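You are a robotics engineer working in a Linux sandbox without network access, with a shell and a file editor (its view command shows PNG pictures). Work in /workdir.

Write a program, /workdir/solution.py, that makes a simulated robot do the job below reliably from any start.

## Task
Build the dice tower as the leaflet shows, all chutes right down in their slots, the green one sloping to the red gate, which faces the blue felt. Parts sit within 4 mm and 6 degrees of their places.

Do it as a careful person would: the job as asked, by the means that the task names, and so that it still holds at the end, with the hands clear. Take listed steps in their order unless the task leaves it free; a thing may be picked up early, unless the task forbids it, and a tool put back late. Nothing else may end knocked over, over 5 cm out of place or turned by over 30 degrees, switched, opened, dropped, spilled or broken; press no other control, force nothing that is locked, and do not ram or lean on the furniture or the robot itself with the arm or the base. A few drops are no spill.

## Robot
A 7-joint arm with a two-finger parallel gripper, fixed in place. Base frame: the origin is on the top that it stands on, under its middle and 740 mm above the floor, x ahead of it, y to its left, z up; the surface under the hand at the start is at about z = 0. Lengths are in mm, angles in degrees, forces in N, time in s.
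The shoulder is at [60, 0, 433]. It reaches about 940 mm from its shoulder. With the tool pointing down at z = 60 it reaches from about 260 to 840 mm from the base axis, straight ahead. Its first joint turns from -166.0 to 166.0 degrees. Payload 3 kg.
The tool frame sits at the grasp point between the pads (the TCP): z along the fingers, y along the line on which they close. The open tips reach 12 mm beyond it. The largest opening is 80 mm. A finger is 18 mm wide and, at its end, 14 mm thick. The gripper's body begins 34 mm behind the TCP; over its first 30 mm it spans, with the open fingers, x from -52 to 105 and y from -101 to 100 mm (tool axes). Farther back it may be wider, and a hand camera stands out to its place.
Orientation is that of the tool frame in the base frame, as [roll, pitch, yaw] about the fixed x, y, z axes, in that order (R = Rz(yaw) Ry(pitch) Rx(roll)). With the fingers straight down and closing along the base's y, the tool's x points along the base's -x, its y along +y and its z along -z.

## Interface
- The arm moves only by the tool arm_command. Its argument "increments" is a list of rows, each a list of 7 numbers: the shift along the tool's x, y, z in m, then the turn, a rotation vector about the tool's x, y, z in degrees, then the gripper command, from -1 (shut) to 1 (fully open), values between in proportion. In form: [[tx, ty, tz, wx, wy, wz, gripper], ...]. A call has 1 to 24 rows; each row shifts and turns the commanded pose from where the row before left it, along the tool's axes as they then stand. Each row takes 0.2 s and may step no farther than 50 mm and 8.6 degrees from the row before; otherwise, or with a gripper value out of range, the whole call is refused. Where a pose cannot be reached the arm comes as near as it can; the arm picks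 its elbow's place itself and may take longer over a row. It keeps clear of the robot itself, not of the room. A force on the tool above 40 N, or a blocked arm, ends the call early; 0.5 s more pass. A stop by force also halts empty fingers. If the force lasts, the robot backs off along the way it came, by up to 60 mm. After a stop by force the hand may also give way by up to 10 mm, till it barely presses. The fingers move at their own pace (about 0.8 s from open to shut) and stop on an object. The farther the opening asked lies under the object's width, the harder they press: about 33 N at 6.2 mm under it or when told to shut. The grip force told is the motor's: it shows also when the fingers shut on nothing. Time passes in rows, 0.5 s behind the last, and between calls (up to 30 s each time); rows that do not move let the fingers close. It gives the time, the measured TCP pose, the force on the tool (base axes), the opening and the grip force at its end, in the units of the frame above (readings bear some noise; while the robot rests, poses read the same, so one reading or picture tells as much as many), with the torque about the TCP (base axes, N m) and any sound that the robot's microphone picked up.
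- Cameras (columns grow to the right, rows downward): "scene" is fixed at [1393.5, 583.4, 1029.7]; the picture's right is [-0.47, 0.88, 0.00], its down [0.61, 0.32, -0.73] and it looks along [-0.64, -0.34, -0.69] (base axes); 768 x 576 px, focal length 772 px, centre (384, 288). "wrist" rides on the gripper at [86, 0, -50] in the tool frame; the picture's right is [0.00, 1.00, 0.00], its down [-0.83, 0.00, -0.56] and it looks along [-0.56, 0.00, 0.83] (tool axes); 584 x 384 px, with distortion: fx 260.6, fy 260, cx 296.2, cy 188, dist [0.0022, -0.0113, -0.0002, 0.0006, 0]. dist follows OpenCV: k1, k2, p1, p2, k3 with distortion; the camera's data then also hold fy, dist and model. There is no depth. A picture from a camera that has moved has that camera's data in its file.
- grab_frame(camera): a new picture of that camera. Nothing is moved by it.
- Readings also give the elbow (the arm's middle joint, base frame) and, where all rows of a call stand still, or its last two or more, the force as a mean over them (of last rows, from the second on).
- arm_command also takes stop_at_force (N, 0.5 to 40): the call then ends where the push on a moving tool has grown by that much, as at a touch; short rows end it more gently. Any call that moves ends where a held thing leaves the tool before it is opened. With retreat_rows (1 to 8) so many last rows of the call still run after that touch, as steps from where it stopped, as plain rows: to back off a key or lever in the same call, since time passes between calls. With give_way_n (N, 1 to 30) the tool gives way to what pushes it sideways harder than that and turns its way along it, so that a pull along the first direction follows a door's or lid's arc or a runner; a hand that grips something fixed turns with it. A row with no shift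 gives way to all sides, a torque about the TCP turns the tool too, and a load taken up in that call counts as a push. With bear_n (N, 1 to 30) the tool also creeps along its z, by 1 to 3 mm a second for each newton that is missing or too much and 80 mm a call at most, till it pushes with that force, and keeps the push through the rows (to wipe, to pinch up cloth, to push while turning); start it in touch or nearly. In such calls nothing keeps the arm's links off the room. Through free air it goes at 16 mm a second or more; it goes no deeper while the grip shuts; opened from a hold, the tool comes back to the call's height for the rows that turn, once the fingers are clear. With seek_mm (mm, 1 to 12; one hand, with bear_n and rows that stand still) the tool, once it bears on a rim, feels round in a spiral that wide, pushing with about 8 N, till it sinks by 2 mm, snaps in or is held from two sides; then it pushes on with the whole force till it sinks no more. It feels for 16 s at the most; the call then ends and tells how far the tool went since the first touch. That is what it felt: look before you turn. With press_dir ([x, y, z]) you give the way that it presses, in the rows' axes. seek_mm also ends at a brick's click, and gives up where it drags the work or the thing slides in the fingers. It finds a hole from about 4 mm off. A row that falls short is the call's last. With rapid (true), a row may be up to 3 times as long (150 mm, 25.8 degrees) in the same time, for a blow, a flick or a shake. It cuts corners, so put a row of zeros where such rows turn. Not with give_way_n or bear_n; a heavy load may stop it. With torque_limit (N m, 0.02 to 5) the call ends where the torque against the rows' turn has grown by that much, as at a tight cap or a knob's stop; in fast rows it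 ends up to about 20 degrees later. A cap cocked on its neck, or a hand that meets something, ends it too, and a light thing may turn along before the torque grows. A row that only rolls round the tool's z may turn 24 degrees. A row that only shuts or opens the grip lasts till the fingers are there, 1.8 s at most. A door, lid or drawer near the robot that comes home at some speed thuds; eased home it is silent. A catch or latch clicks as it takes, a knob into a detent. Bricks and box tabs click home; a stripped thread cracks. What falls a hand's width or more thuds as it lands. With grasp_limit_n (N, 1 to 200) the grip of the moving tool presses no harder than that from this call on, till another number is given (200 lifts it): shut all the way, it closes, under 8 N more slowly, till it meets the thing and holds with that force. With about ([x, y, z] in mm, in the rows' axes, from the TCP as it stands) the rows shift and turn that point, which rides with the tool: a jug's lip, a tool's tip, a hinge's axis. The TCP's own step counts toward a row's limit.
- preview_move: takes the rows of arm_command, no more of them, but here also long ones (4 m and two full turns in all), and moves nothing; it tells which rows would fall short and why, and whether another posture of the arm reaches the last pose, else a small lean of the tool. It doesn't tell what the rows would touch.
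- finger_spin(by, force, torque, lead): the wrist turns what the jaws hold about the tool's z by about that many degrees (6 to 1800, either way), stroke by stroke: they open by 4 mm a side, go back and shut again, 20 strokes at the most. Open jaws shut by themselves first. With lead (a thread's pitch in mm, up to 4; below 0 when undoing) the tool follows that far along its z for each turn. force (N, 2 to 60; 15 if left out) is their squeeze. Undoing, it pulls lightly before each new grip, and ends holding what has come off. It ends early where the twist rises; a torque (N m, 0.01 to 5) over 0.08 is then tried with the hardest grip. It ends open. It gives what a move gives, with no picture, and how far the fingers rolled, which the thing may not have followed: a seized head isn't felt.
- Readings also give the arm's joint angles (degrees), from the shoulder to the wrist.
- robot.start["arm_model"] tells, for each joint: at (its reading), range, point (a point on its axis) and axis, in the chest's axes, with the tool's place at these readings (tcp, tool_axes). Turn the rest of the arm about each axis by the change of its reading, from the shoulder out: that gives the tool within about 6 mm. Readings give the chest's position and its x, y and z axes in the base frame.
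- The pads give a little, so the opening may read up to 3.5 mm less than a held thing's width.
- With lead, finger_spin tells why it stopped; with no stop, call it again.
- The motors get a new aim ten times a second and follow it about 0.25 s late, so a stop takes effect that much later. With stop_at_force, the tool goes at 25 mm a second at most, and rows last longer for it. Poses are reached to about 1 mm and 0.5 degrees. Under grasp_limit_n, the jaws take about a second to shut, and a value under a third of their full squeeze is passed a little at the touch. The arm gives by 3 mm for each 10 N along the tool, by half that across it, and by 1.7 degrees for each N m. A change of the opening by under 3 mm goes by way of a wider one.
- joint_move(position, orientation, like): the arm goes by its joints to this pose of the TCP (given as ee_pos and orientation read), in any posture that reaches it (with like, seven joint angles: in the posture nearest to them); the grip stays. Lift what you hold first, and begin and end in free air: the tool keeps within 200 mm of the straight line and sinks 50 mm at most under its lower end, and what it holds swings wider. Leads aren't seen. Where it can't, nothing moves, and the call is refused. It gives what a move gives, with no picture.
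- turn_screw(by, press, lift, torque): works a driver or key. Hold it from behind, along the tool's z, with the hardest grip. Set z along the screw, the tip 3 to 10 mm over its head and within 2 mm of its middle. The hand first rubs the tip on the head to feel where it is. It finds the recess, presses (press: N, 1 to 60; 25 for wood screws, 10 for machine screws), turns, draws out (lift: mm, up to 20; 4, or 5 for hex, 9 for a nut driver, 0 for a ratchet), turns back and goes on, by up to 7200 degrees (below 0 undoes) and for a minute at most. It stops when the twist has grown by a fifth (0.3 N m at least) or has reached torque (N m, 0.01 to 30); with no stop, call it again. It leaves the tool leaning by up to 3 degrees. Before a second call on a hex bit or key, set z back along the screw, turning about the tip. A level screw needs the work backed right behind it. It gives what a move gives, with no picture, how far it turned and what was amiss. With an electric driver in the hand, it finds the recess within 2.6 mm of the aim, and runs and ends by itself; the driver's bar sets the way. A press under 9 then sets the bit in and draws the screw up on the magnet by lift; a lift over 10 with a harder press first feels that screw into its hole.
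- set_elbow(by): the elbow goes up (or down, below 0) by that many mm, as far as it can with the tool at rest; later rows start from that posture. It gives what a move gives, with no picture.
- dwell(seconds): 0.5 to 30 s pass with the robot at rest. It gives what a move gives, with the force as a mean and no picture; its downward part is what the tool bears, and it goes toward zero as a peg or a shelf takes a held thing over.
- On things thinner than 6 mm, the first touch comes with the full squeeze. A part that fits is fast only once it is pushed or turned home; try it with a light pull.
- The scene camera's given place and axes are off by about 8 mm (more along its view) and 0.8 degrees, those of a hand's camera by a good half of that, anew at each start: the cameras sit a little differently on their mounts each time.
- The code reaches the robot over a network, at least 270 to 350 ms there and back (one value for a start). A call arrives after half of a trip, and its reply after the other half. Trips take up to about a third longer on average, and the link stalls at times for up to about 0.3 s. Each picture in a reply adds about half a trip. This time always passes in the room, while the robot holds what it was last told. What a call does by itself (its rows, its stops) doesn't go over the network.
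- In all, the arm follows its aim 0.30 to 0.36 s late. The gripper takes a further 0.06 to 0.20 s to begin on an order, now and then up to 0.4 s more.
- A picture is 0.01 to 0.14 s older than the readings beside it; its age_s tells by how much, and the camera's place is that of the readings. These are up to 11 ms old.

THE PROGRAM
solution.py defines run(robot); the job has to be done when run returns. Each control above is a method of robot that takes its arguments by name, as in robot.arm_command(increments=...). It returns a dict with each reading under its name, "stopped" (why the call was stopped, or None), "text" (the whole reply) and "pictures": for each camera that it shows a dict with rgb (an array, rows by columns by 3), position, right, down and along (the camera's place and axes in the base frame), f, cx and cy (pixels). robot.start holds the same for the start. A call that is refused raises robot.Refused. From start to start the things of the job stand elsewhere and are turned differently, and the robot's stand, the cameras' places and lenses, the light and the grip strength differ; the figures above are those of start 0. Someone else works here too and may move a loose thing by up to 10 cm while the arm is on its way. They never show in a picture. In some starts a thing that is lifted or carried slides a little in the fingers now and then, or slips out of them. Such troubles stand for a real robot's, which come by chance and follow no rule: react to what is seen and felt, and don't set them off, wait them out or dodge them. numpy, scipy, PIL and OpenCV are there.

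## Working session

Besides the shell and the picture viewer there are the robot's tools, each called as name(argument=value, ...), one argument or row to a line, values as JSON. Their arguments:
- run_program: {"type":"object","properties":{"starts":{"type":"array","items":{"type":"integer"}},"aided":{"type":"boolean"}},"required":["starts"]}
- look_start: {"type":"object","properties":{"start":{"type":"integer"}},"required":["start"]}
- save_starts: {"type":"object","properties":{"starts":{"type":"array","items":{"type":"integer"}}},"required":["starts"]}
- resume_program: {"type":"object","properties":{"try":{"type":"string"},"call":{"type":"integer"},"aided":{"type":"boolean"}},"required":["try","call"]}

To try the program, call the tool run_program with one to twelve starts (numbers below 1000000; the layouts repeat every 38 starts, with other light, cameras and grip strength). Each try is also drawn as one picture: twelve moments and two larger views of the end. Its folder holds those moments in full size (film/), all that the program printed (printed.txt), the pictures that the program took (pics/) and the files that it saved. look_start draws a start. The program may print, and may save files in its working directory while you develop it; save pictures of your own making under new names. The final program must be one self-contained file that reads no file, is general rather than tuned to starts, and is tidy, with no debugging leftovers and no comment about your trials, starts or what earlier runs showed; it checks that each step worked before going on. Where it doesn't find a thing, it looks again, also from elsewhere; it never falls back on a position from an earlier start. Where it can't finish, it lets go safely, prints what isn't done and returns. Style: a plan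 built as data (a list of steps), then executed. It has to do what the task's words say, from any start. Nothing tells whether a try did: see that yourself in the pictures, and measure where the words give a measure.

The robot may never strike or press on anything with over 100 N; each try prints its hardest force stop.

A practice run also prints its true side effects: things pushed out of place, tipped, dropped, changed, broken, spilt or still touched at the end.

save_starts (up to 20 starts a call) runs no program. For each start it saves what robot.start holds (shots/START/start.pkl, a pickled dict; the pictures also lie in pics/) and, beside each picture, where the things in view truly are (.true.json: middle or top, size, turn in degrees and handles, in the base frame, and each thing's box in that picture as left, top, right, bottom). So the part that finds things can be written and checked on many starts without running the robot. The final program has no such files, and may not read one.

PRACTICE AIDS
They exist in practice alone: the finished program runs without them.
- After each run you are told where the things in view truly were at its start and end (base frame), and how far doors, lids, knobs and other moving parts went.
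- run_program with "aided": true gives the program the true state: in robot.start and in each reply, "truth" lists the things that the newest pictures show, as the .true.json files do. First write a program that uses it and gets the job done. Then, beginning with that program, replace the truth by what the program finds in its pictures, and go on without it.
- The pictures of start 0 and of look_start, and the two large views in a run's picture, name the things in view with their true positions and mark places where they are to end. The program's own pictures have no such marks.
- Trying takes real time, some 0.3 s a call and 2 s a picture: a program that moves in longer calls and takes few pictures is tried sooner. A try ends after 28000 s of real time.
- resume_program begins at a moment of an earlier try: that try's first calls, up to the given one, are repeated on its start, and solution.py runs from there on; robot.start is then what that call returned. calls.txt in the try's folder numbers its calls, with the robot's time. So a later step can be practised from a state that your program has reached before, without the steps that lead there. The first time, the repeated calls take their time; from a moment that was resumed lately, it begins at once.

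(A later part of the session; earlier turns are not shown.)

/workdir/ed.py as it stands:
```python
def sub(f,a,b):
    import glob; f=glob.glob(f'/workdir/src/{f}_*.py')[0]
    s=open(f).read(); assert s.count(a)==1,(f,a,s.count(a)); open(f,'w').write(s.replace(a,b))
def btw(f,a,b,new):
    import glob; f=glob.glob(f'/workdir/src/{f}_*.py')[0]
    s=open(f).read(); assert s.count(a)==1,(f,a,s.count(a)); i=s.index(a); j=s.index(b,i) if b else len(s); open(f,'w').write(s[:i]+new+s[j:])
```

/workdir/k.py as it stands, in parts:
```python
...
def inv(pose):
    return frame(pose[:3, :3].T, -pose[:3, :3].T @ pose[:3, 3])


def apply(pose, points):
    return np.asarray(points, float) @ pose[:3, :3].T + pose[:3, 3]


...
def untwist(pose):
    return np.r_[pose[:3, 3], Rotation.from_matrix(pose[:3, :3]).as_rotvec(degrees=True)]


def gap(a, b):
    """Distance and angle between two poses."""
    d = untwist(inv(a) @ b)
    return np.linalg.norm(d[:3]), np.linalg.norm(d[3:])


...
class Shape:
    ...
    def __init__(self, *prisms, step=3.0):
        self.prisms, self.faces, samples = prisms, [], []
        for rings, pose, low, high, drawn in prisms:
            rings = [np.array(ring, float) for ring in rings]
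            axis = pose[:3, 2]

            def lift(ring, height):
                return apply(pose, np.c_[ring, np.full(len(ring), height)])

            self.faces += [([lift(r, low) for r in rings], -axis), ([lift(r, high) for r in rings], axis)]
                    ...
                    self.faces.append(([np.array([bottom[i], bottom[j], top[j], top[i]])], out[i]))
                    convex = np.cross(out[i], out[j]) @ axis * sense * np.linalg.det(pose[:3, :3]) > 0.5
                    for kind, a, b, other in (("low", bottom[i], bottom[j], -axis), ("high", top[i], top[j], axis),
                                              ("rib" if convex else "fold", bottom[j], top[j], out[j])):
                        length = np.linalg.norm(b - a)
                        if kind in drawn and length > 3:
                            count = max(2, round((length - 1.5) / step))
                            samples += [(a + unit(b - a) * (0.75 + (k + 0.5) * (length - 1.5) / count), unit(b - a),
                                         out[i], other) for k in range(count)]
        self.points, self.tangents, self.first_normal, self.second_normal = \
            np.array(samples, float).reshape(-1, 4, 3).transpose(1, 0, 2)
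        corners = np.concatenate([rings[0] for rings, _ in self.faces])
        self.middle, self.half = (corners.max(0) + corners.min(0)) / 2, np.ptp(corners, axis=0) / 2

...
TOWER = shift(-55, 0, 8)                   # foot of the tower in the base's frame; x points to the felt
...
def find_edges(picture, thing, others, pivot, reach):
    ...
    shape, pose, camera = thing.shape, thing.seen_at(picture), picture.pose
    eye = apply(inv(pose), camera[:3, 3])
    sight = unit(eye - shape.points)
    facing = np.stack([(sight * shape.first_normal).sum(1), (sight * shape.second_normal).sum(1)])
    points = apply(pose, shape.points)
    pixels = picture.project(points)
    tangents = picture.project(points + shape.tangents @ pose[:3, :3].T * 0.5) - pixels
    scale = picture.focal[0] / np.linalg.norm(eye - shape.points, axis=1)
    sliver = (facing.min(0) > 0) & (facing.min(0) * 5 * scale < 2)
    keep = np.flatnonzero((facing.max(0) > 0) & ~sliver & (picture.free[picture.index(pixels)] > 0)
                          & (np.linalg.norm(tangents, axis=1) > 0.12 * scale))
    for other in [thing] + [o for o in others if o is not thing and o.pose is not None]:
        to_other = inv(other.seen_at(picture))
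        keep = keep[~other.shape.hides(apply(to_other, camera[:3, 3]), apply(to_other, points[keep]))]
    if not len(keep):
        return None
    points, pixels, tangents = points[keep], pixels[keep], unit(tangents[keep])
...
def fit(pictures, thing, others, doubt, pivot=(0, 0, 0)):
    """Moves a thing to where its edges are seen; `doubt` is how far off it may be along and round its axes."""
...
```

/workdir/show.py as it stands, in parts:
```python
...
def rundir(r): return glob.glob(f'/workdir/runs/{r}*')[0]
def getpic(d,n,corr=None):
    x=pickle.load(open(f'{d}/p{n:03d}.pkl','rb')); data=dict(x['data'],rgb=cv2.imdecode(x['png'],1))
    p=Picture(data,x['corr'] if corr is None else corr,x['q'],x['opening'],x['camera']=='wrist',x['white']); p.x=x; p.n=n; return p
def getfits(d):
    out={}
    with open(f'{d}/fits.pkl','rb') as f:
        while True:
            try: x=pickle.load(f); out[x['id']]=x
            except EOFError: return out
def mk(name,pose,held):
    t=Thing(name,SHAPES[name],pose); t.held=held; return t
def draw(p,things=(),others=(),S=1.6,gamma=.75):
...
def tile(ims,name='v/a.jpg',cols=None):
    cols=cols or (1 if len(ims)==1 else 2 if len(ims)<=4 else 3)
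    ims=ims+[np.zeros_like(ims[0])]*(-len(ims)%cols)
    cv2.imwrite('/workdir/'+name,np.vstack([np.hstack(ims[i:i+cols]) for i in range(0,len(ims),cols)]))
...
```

run_program(
  starts=[200,207,202,201,212,213,214,215,216,217,218,219],
  aided=true,
)

```text
start 200: the program ran to its end; ended at 782 s after 335 calls; force stops 0; side effects: none; picture: runs/029_start200/film.png
truly, at the start (base frame, mm): tower base middle [503.0, 157.0, 14.0], turned -89.0 degrees; long chute middle [329.0, -29.0, 42.0], turned 43.0 degrees; short chute middle [376.0, -80.0, 29.0], turned 43.0 degrees; short chute middle [424.0, -132.0, 29.0], turned 43.0 degrees; slotted side wall middle [343.0, -206.0, 95.0], turned 43.0 degrees; slotted side wall middle [296.0, -155.0, 95.0], turned -137.0 degrees; blue end wall middle [706.0, 324.0, 95.0], turned 50.0 degrees; red gate wall middle [760.0, 279.0, 95.0], turned 50.0 degrees; tower crown middle [663.0, 384.0, 23.0], turned 63.0 degrees; tower chute tray middle [339.0, -121.0, 13.0], turned 43.0 degrees
truly, at the end (base frame, mm): tower base middle [522.0, 157.0, 14.0], turned -90.0 degrees; long chute middle [522.0, 213.0, 58.0], turned 0.0 degrees; short chute middle [522.0, 201.0, 114.0], turned 0.0 degrees; short chute middle [522.0, 223.0, 155.0], turned 180.0 degrees; slotted side wall middle [553.0, 212.0, 96.0], turned -90.0 degrees; slotted side wall middle [491.0, 212.0, 96.0], turned -90.0 degrees; blue end wall middle [522.0, 243.0, 96.0], turned 0.0 degrees; red gate wall middle [522.0, 182.0, 96.0], turned 0.0 degrees; tower crown middle [522.0, 212.0, 188.0], turned 0.0 degrees; dice tower leaflet middle [309.0, 374.0, 133.0], turned 29.0 degrees; tower wall tray middle [746.0, 362.0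, 13.0], turned 50.0 degrees
The dice tower is built.

start 207: the program ran to its end; ended at 660 s after 300 calls; force stops 0; side effects: none; picture: runs/029_start207/film.png
truly, at the start (base frame, mm): tower base middle [547.0, 115.0, 14.0], turned 83.0 degrees; long chute middle [304.0, 29.0, 42.0], turned 43.0 degrees; short chute middle [352.0, -22.0, 29.0], turned 43.0 degrees; short chute middle [400.0, -73.0, 29.0], turned 43.0 degrees; slotted side wall middle [320.0, -148.0, 95.0], turned 43.0 degrees; slotted side wall middle [272.0, -98.0, 95.0], turned -137.0 degrees; blue end wall middle [749.0, 315.0, 95.0], turned 63.0 degrees; red gate wall middle [812.0, 283.0, 95.0], turned 63.0 degrees; tower crown middle [778.0, 436.0, 23.0], turned -97.0 degrees; tower chute tray middle [315.0, -63.0, 13.0], turned 43.0 degrees
truly, at the end (base frame, mm): tower base middle [547.0, 115.0, 14.0], turned 83.0 degrees; long chute middle [540.0, 59.0, 58.0], turned -7.0 degrees; short chute middle [541.0, 71.0, 114.0], turned -7.0 degrees; short chute middle [539.0, 49.0, 155.0], turned -7.0 degrees; slotted side wall middle [571.0, 56.0, 96.0], turned 83.0 degrees; blue end wall middle [537.0, 29.0, 96.0], turned -7.0 degrees; red gate wall middle [544.0, 91.0, 96.0], turned -7.0 degrees; tower crown middle [541.0, 60.0, 188.0], turned 173.0 degrees; tower chute tray middle [317.0, -65.0, 13.0], turned 43.0 degrees; dice tower leaflet middle [317.0, 332.0, 133.0], turned 52.0 degrees
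The dice tower is built.

start 202: the program ran to its end; ended at 674 s after 314 calls; force stops 0; side effects: none; picture: runs/029_start202/film.png
truly, at the start (base frame, mm): tower base middle [446.0, 357.0, 14.0], turned 11.0 degrees; long chute middle [757.0, 238.0, 42.0], turned -155.0 degrees; short chute middle [727.0, 302.0, 29.0], turned -155.0 degrees; short chute middle [698.0, 365.0, 29.0], turned -155.0 degrees; slotted side wall middle [798.0, 411.0, 95.0], turned -155.0 degrees; slotted side wall middle [827.0, 348.0, 95.0], turned 25.0 degrees; blue end wall middle [186.0, 317.0, 95.0], turned -172.0 degrees; red gate wall middle [177.0, 386.0, 95.0], turned -172.0 degrees; tower crown middle [74.0, 334.0, 23.0], turned -149.0 degrees; dice tower leaflet middle [460.0, 20.0, 133.0], turned 174.0 degrees
truly, at the end (base frame, mm): tower base middle [446.0, 357.0, 14.0], turned -29.0 degrees; long chute middle [397.0, 384.0, 58.0], turned -119.0 degrees; short chute middle [407.0, 379.0, 114.0], turned -119.0 degrees; short chute middle [389.0, 389.0, 155.0], turned -119.0 degrees; slotted side wall middle [413.0, 411.0, 96.0], turned -29.0 degrees; slotted side wall middle [383.0, 357.0, 96.0], turned -29.0 degrees; blue end wall middle [371.0, 399.0, 96.0], turned -119.0 degrees; red gate wall middle [425.0, 369.0, 96.0], turned -119.0 degrees; tower crown middle [399.0, 384.0, 188.0], turned 151.0 degrees; tower wall tray middle [131.0, 314.0, 13.0], turned -172.0 degrees; dice tower leaflet middle [460.0, 20.0, 133.0], turned 174.0 degrees; tower chute tray middle [775.0, 329.0, 13.0], turned -155.0 degrees
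The dice tower is built.

start 201: the program ran to its end; ended at 692 s after 315 calls; force stops 0; side effects: none; picture: runs/029_start201/film.png
truly, at the start (base frame, mm): tower base middle [434.0, -340.0, 14.0], turned -129.0 degrees; long chute middle [184.0, -293.0, 42.0], turned 11.0 degrees; short chute middle [197.0, -362.0, 29.0], turned 11.0 degrees; short chute middle [211.0, -430.0, 29.0], turned 11.0 degrees; slotted side wall middle [103.0, -451.0, 95.0], turned 11.0 degrees; slotted side wall middle [89.0, -383.0, 95.0], turned -169.0 degrees; blue end wall middle [755.0, -359.0, 95.0], turned -7.0 degrees; red gate wall middle [746.0, -428.0, 95.0], turned -7.0 degrees; tower crown middle [612.0, -481.0, 15.0], turned 177.0 degrees; tower chute tray middle [144.0, -377.0, 13.0], turned 11.0 degrees; dice tower leaflet middle [503.0, -70.0, 133.0], turned -9.0 degrees
truly, at the end (base frame, mm): tower base middle [487.0, -315.0, 14.0], turned -146.0 degrees; short chute middle [524.0, -291.0, 114.0], turned -56.0 degrees; short chute middle [541.0, -278.0, 155.0], turned 124.0 degrees; slotted side wall middle [550.0, -309.0, 96.0], turned -146.0 degrees; slotted side wall middle [515.0, -258.0, 96.0], turned -146.0 degrees; blue end wall middle [558.0, -267.0, 96.0], turned -56.0 degrees; red gate wall middle [507.0, -301.0, 96.0], turned -56.0 degrees; tower crown middle [533.0, -284.0, 188.0], turned -146.0 degrees; dice tower leaflet middle [503.0, -70.0, 133.0], turned -9.0 degrees; tower wall tray middle [809.0, -370.0, 13.0], turned -7.0 degrees
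Trying to measure the camera's mount: the pictures of the base do not agree.
The dice tower is built.

start 212: the program ran to its end; ended at 709 s after 315 calls; force stops 0; side effects: none; picture: runs/029_start212/film.png
truly, at the start (base frame, mm): tower base middle [556.0, 104.0, 14.0], turned 0.0 degrees; long chute middle [337.0, -17.0, 42.0], turned 37.0 degrees; short chute middle [379.0, -74.0, 29.0], turned 37.0 degrees; short chute middle [421.0, -130.0, 29.0], turned 37.0 degrees; slotted side wall middle [332.0, -195.0, 95.0], turned 37.0 degrees; slotted side wall middle [290.0, -139.0, 95.0], turned -143.0 degrees; blue end wall middle [733.0, 328.0, 95.0], turned 46.0 degrees; red gate wall middle [783.0, 279.0, 95.0], turned 46.0 degrees; tower crown middle [760.0, 429.0, 23.0], turned 138.0 degrees; dice tower leaflet middle [303.0, 348.0, 133.0], turned 53.0 degrees
truly, at the end (base frame, mm): tower base middle [555.0, 182.0, 14.0], turned -8.0 degrees; long chute middle [499.0, 190.0, 58.0], turned 82.0 degrees; short chute middle [511.0, 190.0, 114.0], turned 82.0 degrees; short chute middle [490.0, 192.0, 155.0], turned 82.0 degrees; slotted side wall middle [505.0, 221.0, 96.0], turned -8.0 degrees; slotted side wall middle [496.0, 160.0, 96.0], turned -8.0 degrees; blue end wall middle [470.0, 195.0, 96.0], turned 82.0 degrees; red gate wall middle [531.0, 186.0, 96.0], turned 82.0 degrees; tower crown middle [500.0, 190.0, 188.0], turned 82.0 degrees; dice tower leaflet middle [303.0, 348.0, 133.0], turned 53.0 degrees; tower wall tray middle [774.0, 364.0, 13.0], turned 46.0 degrees
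Trying to set the base to hand: the base has moved.
The dice tower is built.

start 213: the program ran to its end; ended at 663 s after 312 calls; force stops 0; side effects: none; picture: runs/029_start213/film.png
truly, at the start (base frame, mm): tower base middle [504.0, 278.0, 14.0], turned 102.0 degrees; long chute middle [683.0, 267.0, 42.0], turned 170.0 degrees; short chute middle [695.0, 337.0, 29.0], turned 170.0 degrees; short chute middle [706.0, 406.0, 29.0], turned 170.0 degrees; slotted side wall middle [815.0, 387.0, 95.0], turned 170.0 degrees; slotted side wall middle [803.0, 318.0, 95.0], turned -10.0 degrees; blue end wall middle [229.0, 315.0, 95.0], turned 172.0 degrees; red gate wall middle [239.0, 384.0, 95.0], turned 172.0 degrees; tower crown middle [100.0, 320.0, 23.0], turned 171.0 degrees; dice tower leaflet middle [494.0, 0.0, 133.0], turned -173.0 degrees; tower chute tray middle [750.0, 332.0, 13.0], turned 170.0 degrees; tower wall tray middle [175.0, 327.0, 13.0], turned 172.0 degrees
truly, at the end (base frame, mm): tower base middle [516.0, 322.0, 14.0], turned 102.0 degrees; long chute middle [528.0, 267.0, 58.0], turned 12.0 degrees; short chute middle [525.0, 279.0, 114.0], turned -168.0 degrees; short chute middle [529.0, 258.0, 155.0], turned -168.0 degrees; slotted side wall middle [497.0, 262.0, 96.0], turned 102.0 degrees; slotted side wall middle [557.0, 274.0, 96.0], turned 102.0 degrees; blue end wall middle [533.0, 238.0, 96.0], turned -168.0 degrees; red gate wall middle [521.0, 298.0, 96.0], turned -168.0 degrees; tower crown middle [527.0, 268.0, 188.0], turned -168.0 degrees; tower chute tray middle [750.0, 332.0, 13.0], turned 170.0 degrees; dice tower leaflet middle [494.0, 0.0, 133.0], turned -173.0 degrees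; tower wall tray middle [175.0, 327.0, 13.0], turned 172.0 degrees
The dice tower is built.

start 214: the program ran to its end; ended at 658 s after 299 calls; force stops 0; side effects: none; picture: runs/029_start214/film.png
truly, at the start (base frame, mm): tower base middle [564.0, 113.0, 14.0], turned 120.0 degrees; long chute middle [336.0, -7.0, 42.0], turned 50.0 degrees; short chute middle [390.0, -52.0, 29.0], turned 50.0 degrees; short chute middle [443.0, -97.0, 29.0], turned 50.0 degrees; slotted side wall middle [372.0, -182.0, 95.0], turned 50.0 degrees; slotted side wall middle [319.0, -136.0, 95.0], turned -130.0 degrees; blue end wall middle [726.0, 327.0, 95.0], turned 43.0 degrees; red gate wall middle [774.0, 276.0, 95.0], turned 43.0 degrees; tower crown middle [824.0, 373.0, 23.0], turned 73.0 degrees; dice tower leaflet middle [307.0, 333.0, 133.0], turned 54.0 degrees
truly, at the end (base frame, mm): tower base middle [564.0, 113.0, 14.0], turned 120.0 degrees; long chute middle [593.0, 65.0, 58.0], turned -150.0 degrees; short chute middle [587.0, 75.0, 114.0], turned 30.0 degrees; short chute middle [598.0, 57.0, 155.0], turned 30.0 degrees; slotted side wall middle [565.0, 50.0, 96.0], turned 120.0 degrees; slotted side wall middle [618.0, 81.0, 96.0], turned 120.0 degrees; blue end wall middle [607.0, 39.0, 96.0], turned 30.0 degrees; tower crown middle [592.0, 66.0, 188.0], turned -60.0 degrees; tower chute tray middle [359.0, -98.0, 13.0], turned 50.0 degrees; dice tower leaflet middle [307.0, 333.0, 133.0], turned 54.0 degrees; tower wall tray middle [770.0, 361.0, 13.0], turned 43.0 degrees
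The dice tower is built.

start 215: the program ran to its end; ended at 634 s after 298 calls; force stops 0; side effects: none; picture: runs/029_start215/film.png
truly, at the start (base frame, mm): tower base middle [548.0, 292.0, 14.0], turned -91.0 degrees; long chute middle [737.0, 266.0, 42.0], turned -172.0 degrees; short chute middle [728.0, 335.0, 29.0], turned -172.0 degrees; short chute middle [718.0, 405.0, 29.0], turned -172.0 degrees; slotted side wall middle [827.0, 419.0, 95.0], turned -172.0 degrees; slotted side wall middle [837.0, 350.0, 95.0], turned 8.0 degrees; blue end wall middle [204.0, 339.0, 95.0], turned -167.0 degrees; red gate wall middle [189.0, 407.0, 95.0], turned -167.0 degrees; tower crown middle [73.0, 379.0, 23.0], turned 160.0 degrees; dice tower leaflet middle [446.0, 30.0, 133.0], turned -174.0 degrees
truly, at the end (base frame, mm): tower base middle [548.0, 292.0, 14.0], turned -92.0 degrees; long chute middle [550.0, 348.0, 58.0], turned 178.0 degrees; short chute middle [550.0, 336.0, 114.0], turned 178.0 degrees; short chute middle [550.0, 358.0, 155.0], turned 178.0 degrees; slotted side wall middle [581.0, 346.0, 96.0], turned -92.0 degrees; slotted side wall middle [519.0, 348.0, 96.0], turned -92.0 degrees; blue end wall middle [550.0, 378.0, 96.0], turned 178.0 degrees; red gate wall middle [549.0, 317.0, 96.0], turned 178.0 degrees; tower crown middle [550.0, 347.0, 188.0], turned 89.0 degrees; tower chute tray middle [782.0, 346.0, 13.0], turned -172.0 degrees; dice tower leaflet middle [446.0, 30.0, 133.0], turned -174.0 degrees
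The dice tower is built.

start 216: the program ran to its end; ended at 660 s after 303 calls; force stops 0; side effects: none; picture: runs/029_start216/film.png
truly, at the start (base frame, mm): tower base middle [487.0, 158.0, 14.0], turned -95.0 degrees; long chute middle [293.0, 23.0, 42.0], turned 53.0 degrees; short chute middle [349.0, -19.0, 29.0], turned 53.0 degrees; short chute middle [405.0, -61.0, 29.0], turned 53.0 degrees; slotted side wall middle [340.0, -149.0, 95.0], turned 53.0 degrees; slotted side wall middle [284.0, -107.0, 95.0], turned -127.0 degrees; blue end wall middle [714.0, 323.0, 95.0], turned 38.0 degrees; red gate wall middle [757.0, 267.0, 95.0], turned 38.0 degrees; tower crown middle [764.0, 443.0, 23.0], turned -110.0 degrees; dice tower leaflet middle [338.0, 365.0, 133.0], turned 43.0 degrees
truly, at the end (base frame, mm): tower base middle [487.0, 158.0, 14.0], turned -95.0 degrees; long chute middle [492.0, 214.0, 58.0], turned -5.0 degrees; short chute middle [491.0, 202.0, 114.0], turned -5.0 degrees; short chute middle [492.0, 223.0, 155.0], turned 175.0 degrees; slotted side wall middle [523.0, 210.0, 96.0], turned -96.0 degrees; slotted side wall middle [461.0, 215.0, 96.0], turned -96.0 degrees; blue end wall middle [495.0, 243.0, 96.0], turned -5.0 degrees; red gate wall middle [489.0, 182.0, 96.0], turned -5.0 degrees; tower crown middle [492.0, 213.0, 188.0], turned 174.0 degrees; dice tower leaflet middle [338.0, 365.0, 133.0], turned 43.0 degrees; tower chute tray middle [319.0, -66.0, 13.0], turned 54.0 degrees; tower wall tray middle [761.0, 352.0, 13.0], turned 38.0 degrees
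The dice tower is built.

start 217: the program ran to its end; ended at 654 s after 316 calls; force stops 0; side effects: none; picture: runs/029_start217/film.png
truly, at the start (base frame, mm): tower base middle [550.0, 402.0, 14.0], turned -91.0 degrees; long chute middle [776.0, 237.0, 42.0], turned -155.0 degrees; short chute middle [747.0, 300.0, 29.0], turned -155.0 degrees; short chute middle [718.0, 364.0, 29.0], turned -155.0 degrees; slotted side wall middle [818.0, 410.0, 95.0], turned -155.0 degrees; slotted side wall middle [847.0, 346.0, 95.0], turned 25.0 degrees; blue end wall middle [234.0, 342.0, 95.0], turned -161.0 degrees; red gate wall middle [211.0, 408.0, 95.0], turned -161.0 degrees; tower crown middle [87.0, 362.0, 23.0], turned -161.0 degrees; dice tower leaflet middle [440.0, 11.0, 133.0], turned 175.0 degrees; tower chute tray middle [795.0, 328.0, 13.0], turned -155.0 degrees
truly, at the end (base frame, mm): tower base middle [550.0, 401.0, 14.0], turned -66.0 degrees; long chute middle [527.0, 452.0, 58.0], turned -156.0 degrees; short chute middle [533.0, 442.0, 114.0], turned -156.0 degrees; short chute middle [524.0, 461.0, 155.0], turned -156.0 degrees; slotted side wall middle [556.0, 464.0, 96.0], turned -66.0 degrees; slotted side wall middle [500.0, 439.0, 96.0], turned -66.0 degrees; blue end wall middle [515.0, 479.0, 96.0], turned -156.0 degrees; red gate wall middle [541.0, 423.0, 96.0], turned -156.0 degrees; tower crown middle [528.0, 452.0, 188.0], turned 114.0 degrees; tower chute tray middle [794.0, 330.0, 13.0], turned -156.0 degrees; tower wall tray middle [180.0, 329.0, 13.0], turned -161.0 degrees
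The dice tower is built.

start 218: the program ran to its end; ended at 671 s after 300 calls; force stops 0; side effects: none; picture: runs/029_start218/film.png
truly, at the start (base frame, mm): tower base middle [148.0, 514.0, 14.0], turned -68.0 degrees; long chute middle [191.0, 275.0, 42.0], turned 91.0 degrees; short chute middle [261.0, 276.0, 29.0], turned 91.0 degrees; short chute middle [331.0, 277.0, 29.0], turned 91.0 degrees; slotted side wall middle [333.0, 167.0, 95.0], turned 91.0 degrees; slotted side wall middle [263.0, 166.0, 95.0], turned -89.0 degrees; blue end wall middle [246.0, 777.0, 95.0], turned 87.0 degrees; red gate wall middle [316.0, 773.0, 95.0], turned 87.0 degrees; tower crown middle [340.0, 503.0, 15.0], turned 31.0 degrees; dice tower leaflet middle [-88.0, 515.0, 133.0], turned 87.0 degrees; tower chute tray middle [267.0, 221.0, 13.0], turned 91.0 degrees
truly, at the end (base frame, mm): tower base middle [147.0, 514.0, 14.0], turned -56.0 degrees; long chute middle [116.0, 560.0, 58.0], turned 34.0 degrees; short chute middle [122.0, 550.0, 114.0], turned 34.0 degrees; short chute middle [109.0, 568.0, 155.0], turned -146.0 degrees; slotted side wall middle [142.0, 576.0, 96.0], turned -56.0 degrees; slotted side wall middle [91.0, 542.0, 96.0], turned -56.0 degrees; blue end wall middle [99.0, 585.0, 96.0], turned 34.0 degrees; red gate wall middle [133.0, 534.0, 96.0], turned 34.0 degrees; tower crown middle [116.0, 559.0, 188.0], turned 34.0 degrees; dice tower leaflet middle [-88.0, 515.0, 133.0], turned 87.0 degrees; tower wall tray middle [254.0, 832.0, 13.0], turned 87.0 degrees
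The dice tower is built.

start 219: the program ran to its end; ended at 652 s after 293 calls; force stops 0; side effects: none; picture: runs/029_start219/film.png
truly, at the start (base frame, mm): tower base middle [533.0, 64.0, 14.0], turned -112.0 degrees; long chute middle [308.0, -65.0, 42.0], turned 38.0 degrees; short chute middle [351.0, -120.0, 29.0], turned 38.0 degrees; short chute middle [394.0, -175.0, 29.0], turned 38.0 degrees; slotted side wall middle [307.0, -243.0, 95.0], turned 38.0 degrees; slotted side wall middle [264.0, -188.0, 95.0], turned -142.0 degrees; blue end wall middle [721.0, 291.0, 95.0], turned 36.0 degrees; red gate wall middle [762.0, 234.0, 95.0], turned 36.0 degrees; tower crown middle [773.0, 396.0, 23.0], turned 177.0 degrees; tower chute tray middle [311.0, -158.0, 13.0], turned 38.0 degrees
truly, at the end (base frame, mm): tower base middle [533.0, 64.0, 14.0], turned -112.0 degrees; long chute middle [555.0, 116.0, 58.0], turned -22.0 degrees; short chute middle [550.0, 105.0, 114.0], turned -22.0 degrees; short chute middle [558.0, 125.0, 155.0], turned 158.0 degrees; slotted side wall middle [583.0, 103.0, 96.0], turned -112.0 degrees; slotted side wall middle [526.0, 127.0, 96.0], turned -112.0 degrees; blue end wall middle [566.0, 143.0, 96.0], turned -22.0 degrees; red gate wall middle [543.0, 87.0, 96.0], turned -22.0 degrees; tower crown middle [555.0, 115.0, 188.0], turned 158.0 degrees; dice tower leaflet middle [325.0, 306.0, 133.0], turned 36.0 degrees; tower wall tray middle [769.0, 319.0, 13.0], turned 36.0 degrees; tower chute tray middle [311.0, -159.0, 13.0], turned 38.0 degrees
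The dice tower is built.
```

```bash
cd /workdir && python3 rep.py 029 | cut -c1-700; grep -n calibrate runs/029_start200/trace.txt runs/029_start207/trace.txt
```

```text
200 (L10) |0 [4] spot wall tray 0.79 |1 |2 |3 |4 hops21 |5 shift |6 |7 |8 SLIDE[221][-1.4, -0.2, 6.5] tilt 1/0.05 SLIDE[225][0.3, 0.5, 6.9] tilt 45/44.96 SLIDE[229][0.6, -0.1, 6.5] tilt 45/44.95 |9 |10 |11 t None cpu 72.34 :: The dice tower is built.
201 (L11) |0 |1 [19] TROUBLE Trouble('the pictures of the base do not agree') [19] NOTE recover False |1 |2 shift |3 |4 |5 |6 |7 |8 |9 |10 |11 t None cpu 68.63 :: Trying to measure the camera's mount: the pictures of the base do not agree.
The dice tower is built.
202 (L12) |0 |1 |2 shift |3 |4 |5 |6 SLIDE[126][0.8, -1.1, 8.6] tilt 1/0.12 SLIDE[132][0.5, -0.7, 14.8] tilt 45/44.90 SLIDE[136][0.7, -0.6, 18.4] tilt 45/44.89 |7 |8 |9 |10 |11 t None cpu 67.23 :: The dice tower is built.
207 (L17) |0 |1 [29] spot chute tray 0.73 |2 |3 |4 [82] NOTE hop by rows |5 |6 |7 |8 SLIDE[186][2.0, 1.1, 7.2] tilt 0/0.07 SLIDE[190][2.4, 0.1, 8.3] tilt 45/44.97 SLIDE[194][2.3, 0.7, 8.0] tilt 45/44.97 |9 SLIDE[221][3.0, 0.5, 15.4] tilt 0/0.08 SLIDE[224][3.9, 0.3, 15.7] tilt 0/0.26 SLIDE[228][4.0, 0.4, 15.2] tilt 0/0.16 |10 |11 SLIDE[287][-7.5, 0.2, 11.5] tilt 0/0.06 t None cpu 52.69 :: The dice tower is built.
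212 (L22) |0 |1 |2 shift [36] TROUBLE Trouble('the base has moved') [36] NOTE recover False |2 shift |3 |4 |5 |6 |7 SLIDE[168][-1.1, 1.0, 6.0] tilt 1/0.24 SLIDE[172][-1.3, -0.4, 6.4] tilt 45/44.84 SLIDE[176][-1.0, 0.0, 6.6] tilt 45/44.84 |8 |9 |10 |11 t None cpu 66.66 :: Trying to set the base to hand: the base has moved.
The dice tower is built.
213 (L23) |0 |1 |2 shift |3 |4 |5 |6 |7 |8 |9 |10 |11 t None cpu 58.44 :: The dice tower is built.
214 (L24) |0 |1 |2 |3 |4 |5 |6 |7 |8 |9 |10 |11 t None cpu 60.97 :: The dice tower is built.
215 (L25) |0 |1 |2 |3 |4 |5 |6 |7 |8 |9 |10 |11 t None cpu 49.67 :: The dice tower is built.
216 (L26) |0 |1 |2 |3 |4 |5 |6 |7 |8 |9 |10 |11 t None cpu 53.81 :: The dice tower is built.
217 (L27) |0 |1 |2 shift |3 |4 |5 |6 |7 |8 |9 |10 |11 t None cpu 51.55 :: The dice tower is built.
218 (L28) |0 [4] spot wall tray 0.78 |1 [28] spot crown 0.68 |2 shift |3 |4 |5 |6 |7 |8 |9 |10 hops2 |11 t None cpu 56.47 :: The dice tower is built.
219 (L29) |0 |1 |2 |3 |4 |5 |6 |7 |8 |9 |10 |11 SLIDE[281][0.1, 0.9, 3.9] tilt 1/0.24 t None cpu 53.91 :: The dice tower is built.
runs/029_start200/trace.txt:30:[19] calibrate [0.69 0.72 0.70 0.68] [ 2.4   5.57  1.89 -0.1  -0.25 -0.17]
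runs/029_start207/trace.txt:30:[19] calibrate [0.75 0.71 0.79 0.74] [-2.15 -0.37  0.99  0.06 -0.31 -0.26]
```

```bash
cd /workdir && awk '/==== step 4/,/==== step 6/' runs/029_start200/trace.txt | grep -v STOP | cut -c1-190 | head -70
```

```text
[64] ==== step 4 stand the second side wall t None cpu 25.60
[65]   hop [   0.9   -5.1  -31.6  160.4  -11.2   37.9 -188. ] [ 339.9 -166.6  214.8] 0.00 149.30
[67] pic 18 wrist
[67]   fit 23 second side wall  pics [18] q 0.47 n 199 [ 0.47  1.38  0.   -0.04 -0.02 -0.35] [0.25 0.38 0.1  0.14 0.08 0.41]
[67]   fit 24 second side wall  pics [18] q 0.80 n 208 [-0.69 -1.05  0.    0.02  0.04 -0.38] [0.17 0.25 0.1  0.13 0.07 0.3 ]
[67] grip second side wall [  0.     0.   157.57 -46.59   0.   173.87] 5 0.07 [  90.58   71.42  -80.6   163.93   62.17   60.1  -101.  ]
[68]   hop [  31.3   12.2  -61.   131.1    0.9   84.4 -156.3] [ 369.5 -197.1  302.4] 0.00 157.00
[69]   hop [  56.7   38.4  -82.4  145.2   23.2   75.4 -131.7] [ 305.5 -174.9  240.2] 0.00 159.00
[70]   hop [  84.5   70.4 -105.4  158.9   50.1   67.9 -111.8] [ 325.4 -196.5  321.4] 0.00 161.00
[71]   hop [ 90.1  68.  -81.1 164.3  60.   57.2 -99.3] [ 296.  -155.4  211.1] 0.00 162.90
[74] pic 19 wrist
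[74]   fit 25 second side wall  pics [19] q 0.79 n 42 [-0.06  0.03  0.   -0.01 -0.01  0.26] [0.35 0.46 0.1  0.15 0.09 0.28]
[74]   fit 26 second side wall  pics [18 19] q 0.80 n 249 [ 0.03 -0.03  0.01 -0.    0.02 -0.08] [0.16 0.22 0.09 0.08 0.07 0.21]
[79] closed 4.40
[80] pic 20 wrist
[80] in hand [-1.33 -0.46 -0.44  0.1  -0.16  0.11]
[83] pic 21 wrist
[83]   TRUTH held slotted side wall err(tool) [-0.41  0.65  0.48] tilt 0 est 0.19 yaw -137.00 est -137.49
[84]   hop [ 102.3   60.2 -100.3  160.6   37.1   61.5  -98.1] [ 343.1 -115.6  287.9] 4.40 184.80
[85]   hop [103.7  39.  -67.6 133.1  14.8  50.5 -66.6] [471.2 209.2 224.5] 4.40 187.80
[87] pic 22 wrist
[87]   TRUTH held slotted side wall err(tool) [-0.23 -0.91  0.61] tilt 0 est 0.24 yaw -90.00 est -89.56
[87]   fit 27 base  pics [22] q 0.71 n 140 [-5.89  0.92 -0.   -0.    0.   -0.4 ] [0.19 0.27 0.   0.   0.   0.16]
[91] pic 23 wrist
[91]   TRUTH held slotted side wall err(tool) [-0.14 -0.71  0.66] tilt 0 est 0.24 yaw -90.00 est -89.57
[91]   fit 28 base  pics [23] q 0.63 n 147 [ 0.09  0.31 -0.   -0.    0.   -0.03] [0.16 0.26 0.   0.   0.   0.16]
[91]   fit 29 base  pics [23] q 0.62 n 147 [ 0.03  0.06 -0.   -0.    0.    0.05] [0.11 0.12 0.   0.   0.   0.08]
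[92] feel True [0. 0.] 20.64 [-0.26  1.37 20.64 -0.17  0.06  0.26]
[94] ledge 0.24
[95] feel True [-1.2  0. ] 20.50 [-1.99  1.18 20.5  -0.17 -0.04  0.26]
[96] feel True [1.2 0. ] 20.60 [ 1.51  0.46 20.6  -0.17 -0.04  0.26]
[97] feel True [-2.4  0. ] 20.30 [-3.04  0.84 20.3  -0.26  0.16  0.21]
[98] feel True [2.4 0. ] 19.90 [ 2.72  1.02 19.9  -0.26 -0.04  0.31]
[99] feel True [ 0.  -1.2] 20.50 [-0.87 -0.53 20.5  -0.17  0.06  0.26]
[100] feel True [0.  1.2] 20.40 [-0.05  2.83 20.4  -0.26  0.06  0.21]
[101] feel True [-3.6  0. ] 20.30 [-3.66  1.48 20.3  -0.17  0.06  0.26]
[102] feel True [3.6 0. ] 20.40 [ 3.34  1.39 20.4  -0.09  0.06  0.21]
[103] feel True [-1.2 -1.2] 20.00 [-1.47 -0.17 20.   -0.26  0.06  0.21]
[104] feel True [-1.2  1.2] 20.30 [-1.58  2.04 20.3  -0.26 -0.04  0.21]
[105] feel True [ 1.2 -1.2] 20.50 [ 0.91  0.17 20.5  -0.17 -0.04  0.26]
[106] feel True [1.2 1.2] 20.30 [-0.63  2.67 20.3  -0.17  0.16  0.26]
[107] feel True [-4.8  0. ] 20.30 [-6.14  1.69 20.3  -0.17  0.16  0.26]
[108] feel True [4.8 0. ] 20.50 [ 2.54  1.62 20.5  -0.26  0.06  0.21]
[109] feel True [-2.4 -1.2] 20.20 [-4.06  0.15 20.2  -0.26  0.06  0.21]
[110] feel True [-2.4  1.2] 20.40 [-4.16  2.28 20.4  -0.17  0.06  0.26]
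[111] feel True [ 2.4 -1.2] 20.30 [ 0.76 -0.18 20.3  -0.26  0.16  0.31]
[112] feel True [2.4 1.2] 20.40 [ 1.14  2.36 20.4  -0.17  0.06  0.26]
[113] feel True [-6.  0.] 20.00 [-8.03  1.16 20.   -0.26  0.16  0.31]
[115] feel True [6. 0.] 0.80 [ 3.72  1.04  0.8  -0.43 -0.04  0.31]
[120] press 0 1.10
[122] pic 24 wrist
[122]   fit 30 second side wall  pics [24] q 0.65 n 26 [ 0.06 -0.01  0.03  0.16  0.04  0.03] [0.48 0.49 1.   0.17 0.47 0.44]
[122] ==== step 5 keep the base to hand t None cpu 33.78
[122] reach 0.27
[122] slide base [ 0. 20.  0.  0.  0.  0.] 0.66
[123]   hop [ 78.1  20.7 -55.5 149.3  -0.9  47.4 -53.2] [388.9  61.8 175.4] 0.20 318.10
[124]   hop [ 16.9  30.1  -0.7 148.4   7.2   1.6 -81.2] [456.1 102.8  75.7] 0.20 321.00
[127] pic 25 wrist
[127]   fit 31 base  pics [25] q 0.55 n 180 [ 0.18 -0.34 -0.   -0.    0.    0.24] [0.09 0.18 0.   0.   0.   0.09]
[127]   fit 32 base  pics [25] q 0.54 n 180 [ 0.12 -0.03 -0.   -0.    0.    0.08] [0.08 0.11 0.   0.   0.   0.06]
[130] closed on rim 6.00
[134] pic 26 wrist
[134]   fit 33 base  pics [26] q 0.72 n 235 [ 6.36  0.24  0.    0.    0.   -0.19] [0.07 0.07 0.   0.   0.   0.06]
[134] reach 1.00
[134] ==== step 6 slide in the green chute t None cpu 36.83
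```

```bash
cd /workdir && python3 - <<'EOF'
from show import *
np.set_printoptions(precision=2,suppress=True)
d=rundir('029_start200'); F=getfits(d); f=F[27]; p=getpic(d,22,f['corr']); O=[mk(*o) for o in f['others']]
a=mk('base',f['before'],False); b=mk('base',f['after'],False)
tile([draw(p,[a],O,1.5),draw(p,[b],O,1.5)])
print(fit([p],a,O,(.4,.4,0,0,0,.3),TOWER[:3,3]))
# all big base jumps
for d in sorted(glob.glob('runs/02[2679]*')):
    for f in getfits(d).values():
        if f['name']=='base' and np.allclose(f['doubt'],(1.5,1.5,0,0,0,.7)) and gap(f['before']@TOWER,f['after']@TOWER)[0]>2:
            p=getpic(d,f['pics'][0],f['corr']); O=[mk(*o) for o in f['others']]
            q0=fit([p],mk('base',f['before'],False),O,(.3,.3,0,0,0,.2),TOWER[:3,3]).quality; q1=fit([p],mk('base',f['after'],False),O,(.15,.15,0,0,0,.1),TOWER[:3,3]).quality
            T=p.x.get('truth'); T=[t for t in T or [] if t['name']=='tower base']
            print(d[5:],f['id'],untwist(inv(f['before']@TOWER)@f['after']@TOWER)[[0,1,5]],'%.2f %.2f'%(q0,q1),T and (apply(inv(f['before']),T[0]['centre'])[:2]))
EOF
```

```text
Fit(quality=np.float64(0.6561021540273295), count=146, moved=array([-0.18, -0.22, -0.  , -0.  ,  0.  ,  0.14]), spread=array([0.19, 0.21, 0.  , 0.  , 0.  , 0.13]))
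022_start64 47 [ 2.71  0.03 -0.42] 0.59 0.76 [3.61 0.07]
022_start64 51 [ 2.61  0.26 -0.3 ] 0.63 0.78 [3.62 0.47]
022_start64 59 [ 2.54 -0.37  0.18] 0.47 0.77 [3.63 0.59]
022_start64 63 [ 2.2  -0.15 -0.16] 0.48 0.72 [3.62 0.63]
022_start64 71 [-2.87  0.77  0.11] 0.53 0.67 [3.6  0.83]
022_start64 73 [ 2.81  0.21 -0.09] 0.42 0.72 [3.66 0.35]
022_start64 79 [ 2.83 -0.01  0.22] 0.39 0.77 [3.66 0.32]
022_start64 81 [ 2.66 -0.31  0.31] 0.33 0.69 [3.67 0.12]
022_start64 91 [-3.53 -0.34  0.03] 0.58 0.78 [ 3.67 -0.02]
022_start68 74 [-5.67  0.59 -0.34] 0.66 0.68 [-0.83 -0.51]
022_start68 75 [ 5.15 -0.44  0.51] 0.54 0.66 [ 4.84 -0.75]
022_start68 92 [-0.02 -5.44 -0.27] 0.58 0.63 [-0.16 -1.04]
022_start68 99 [-0.19  4.69  0.39] 0.59 0.65 [-0.16  4.66]
027_start102 87 [ 2.11  0.48 -0.25] 0.67 0.83 [ 1.62 -0.65]
027_start102 107 [ 1.28  1.6  -0.28] 0.65 0.75 [ 1.45 -0.73]
027_start104 21 [ 0.73 -1.87  0.2 ] 0.64 0.75 [1.25 1.2 ]
027_start104 50 [ 1.78 -0.95 -0.01] 0.72 0.79 [2.41 0.3 ]
027_start106 117 [-5.61 -0.41  0.49] 0.67 0.68 [-0.29  0.93]
027_start106 118 [5.45 0.15 0.14] 0.55 0.76 [5.33 0.82]
029_start200 27 [-5.89  0.92 -0.4 ] 0.65 0.71 [-0.17  1.11]
029_start200 73 [-4.91  0.15  0.33] 0.69 0.70 [-0.29  1.26]
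029_start200 74 [ 4.98 -0.17 -0.22] 0.57 0.74 [ 4.63 -0.23]
029_start212 14 [ 1.36 -1.91 -0.26] 0.07 0.09 [-16.38  86.11]
029_start212 76 [-5.34 -0.81  0.04] 0.65 0.68 [0.67 0.92]
029_start212 77 [4.31 0.29 0.24] 0.50 0.71 [5.01 1.55]
029_start213 74 [-4.11 -0.7   0.33] 0.66 0.75 [1.15 0.46]
029_start213 75 [ 5.49  0.38 -0.08] 0.58 0.74 [5.26 0.82]
029_start213 90 [-0.41  4.49  0.29] 0.66 0.68 [-0.27  0.32]
029_start213 96 [ 0.27 -4.57 -0.45] 0.60 0.74 [ 0.11 -4.45]
```

View /workdir/v/a.jpg

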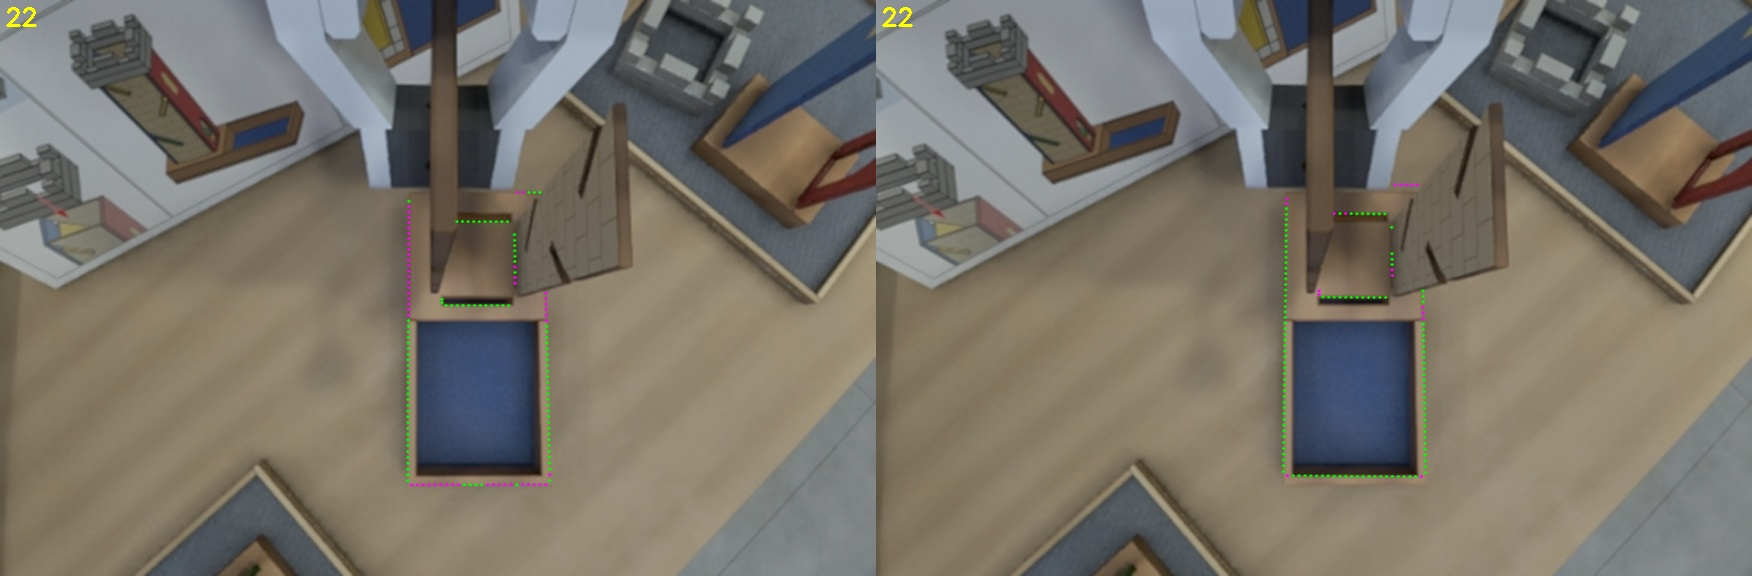

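```bash
cd /workdir && python3 - <<'EOF'
from ed import *
sub('d','''                                         out[i], other) for k in range(count)]
''','''                                         out[i], other) for k in range(count)]
            self.depths = np.r_[self.depths, np.full(len(samples) - len(self.depths), np.clip((high - low) * 0.65, 5, 17))]
''')
sub('d','self.prisms, self.faces, samples = prisms, [], []','self.prisms, self.faces, self.depths, samples = prisms, [], [], []')
sub('e','facing.min(0) * 5 * scale < 2','facing.min(0) * shape.depths * scale < 2')
EOF
python3 dev.py; cat > t_base.py <<'EOF'
from show import *
np.set_printoptions(precision=2,suppress=True)
rows=[]
for d in sorted(glob.glob('runs/029*'))+glob.glob('runs/022_start6[48]')+glob.glob('runs/027_start10[26]'):
    for f in getfits(d).values():
        if f['name']=='base' and np.allclose(f['doubt'],(1.5,1.5,0,0,0,.7)):
            p=getpic(d,f['pics'][0],f['corr']); O=[mk(*o) for o in f['others']]
            T=[t for t in p.x.get('truth') or [] if t['name']=='tower base']
            if not T: continue
            e0=apply(inv(f['before']),T[0]['centre'])[:2]
            if np.abs(e0).max()>8: continue
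            a=mk('base',f['before'],False); r0=fit([p],a,O,(.15,.15,0,0,0,.12),TOWER[:3,3])
            b=mk('base',f['before'],False); r1=fit([p],b,O,f['doubt'],TOWER[:3,3])
            e1=apply(inv(b.pose),T[0]['centre'])[:2]; eo=apply(inv(f['after']),T[0]['centre'])[:2]
            rows.append((r0.quality,r1.quality,np.linalg.norm(e0),np.linalg.norm(e1),np.linalg.norm(eo)))
            if np.linalg.norm(r1.moved[:2])>2 or r1.quality<.5: print(d[5:],f['id'],r1.moved[[0,1,5]],'%.2f %.2f'%(r0.quality,r1.quality),r1.count,'err before',e0,'after',e1,flush=True)
r=np.array(rows); print(len(r),np.percentile(r,[2,50,90,98],axis=0))
EOF
timeout 570 python3 t_base.py
```

```text
029_start200 28 [ 5.89 -0.4   0.3 ] 0.57 0.69 232 err before [5.71 0.61] after [-0.17  0.73]
029_start200 74 [ 4.98 -0.72  0.02] 0.55 0.70 224 err before [ 4.63 -0.23] after [-0.35  0.47]
029_start212 77 [ 4.29  0.9  -0.08] 0.49 0.73 213 err before [5.01 1.55] after [0.72 0.73]
029_start213 75 [ 5.51  0.49 -0.15] 0.60 0.74 215 err before [5.26 0.82] after [-0.25  0.47]
029_start213 96 [ 0.06 -4.62 -0.41] 0.54 0.66 224 err before [ 0.11 -4.45] after [0.05 0.56]
029_start217 23 [-1.88 -0.88  0.09] 0.47 0.73 145 err before [-0.51  0.03] after [1.38 0.81]
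022_start64 47 [ 2.94 -0.15 -0.27] 0.57 0.78 213 err before [3.61 0.07] after [0.66 0.48]
022_start64 51 [ 2.76 -0.06 -0.08] 0.58 0.77 176 err before [3.62 0.47] after [0.86 0.6 ]
022_start64 59 [ 2.54  0.1  -0.01] 0.45 0.77 175 err before [3.63 0.59] after [1.09 0.51]
022_start64 63 [ 2.44 -0.19 -0.04] 0.51 0.72 187 err before [3.62 0.63] after [1.19 0.87]
022_start64 71 [2.73 0.74 0.09] 0.46 0.65 213 err before [3.6  0.83] after [0.87 0.  ]
022_start64 73 [ 2.82  0.24 -0.08] 0.45 0.68 229 err before [3.66 0.35] after [0.84 0.19]
022_start64 79 [2.9  0.36 0.02] 0.41 0.72 135 err before [3.66 0.32] after [ 0.77 -0.06]
022_start64 81 [ 2.67 -0.34  0.24] 0.39 0.64 178 err before [3.67 0.12] after [1.   0.22]
022_start64 91 [-3.71 -0.24 -0.03] 0.59 0.77 139 err before [ 3.67 -0.02] after [7.38 0.25]
022_start68 75 [ 5.15 -0.1   0.29] 0.55 0.63 227 err before [ 4.84 -0.75] after [-0.31 -0.93]
022_start68 99 [-0.24  5.1   0.15] 0.51 0.66 212 err before [-0.16  4.66] after [ 0.08 -0.59]
027_start106 118 [5.44 0.22 0.13] 0.59 0.75 227 err before [5.33 0.82] after [-0.12  0.48]
027_start102 87 [2.21 0.02 0.04] 0.63 0.82 181 err before [ 1.62 -0.65] after [-0.59 -0.71]
027_start102 107 [ 1.16  1.96 -0.46] 0.63 0.80 203 err before [ 1.45 -0.73] after [ 0.31 -2.25]
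263 [[0.48 0.63 0.19 0.21 0.23]
 [0.73 0.76 0.96 0.96 1.02]
 [0.81 0.82 1.6  1.57 1.7 ]
 [0.84 0.86 4.85 1.96 5.57]]
```

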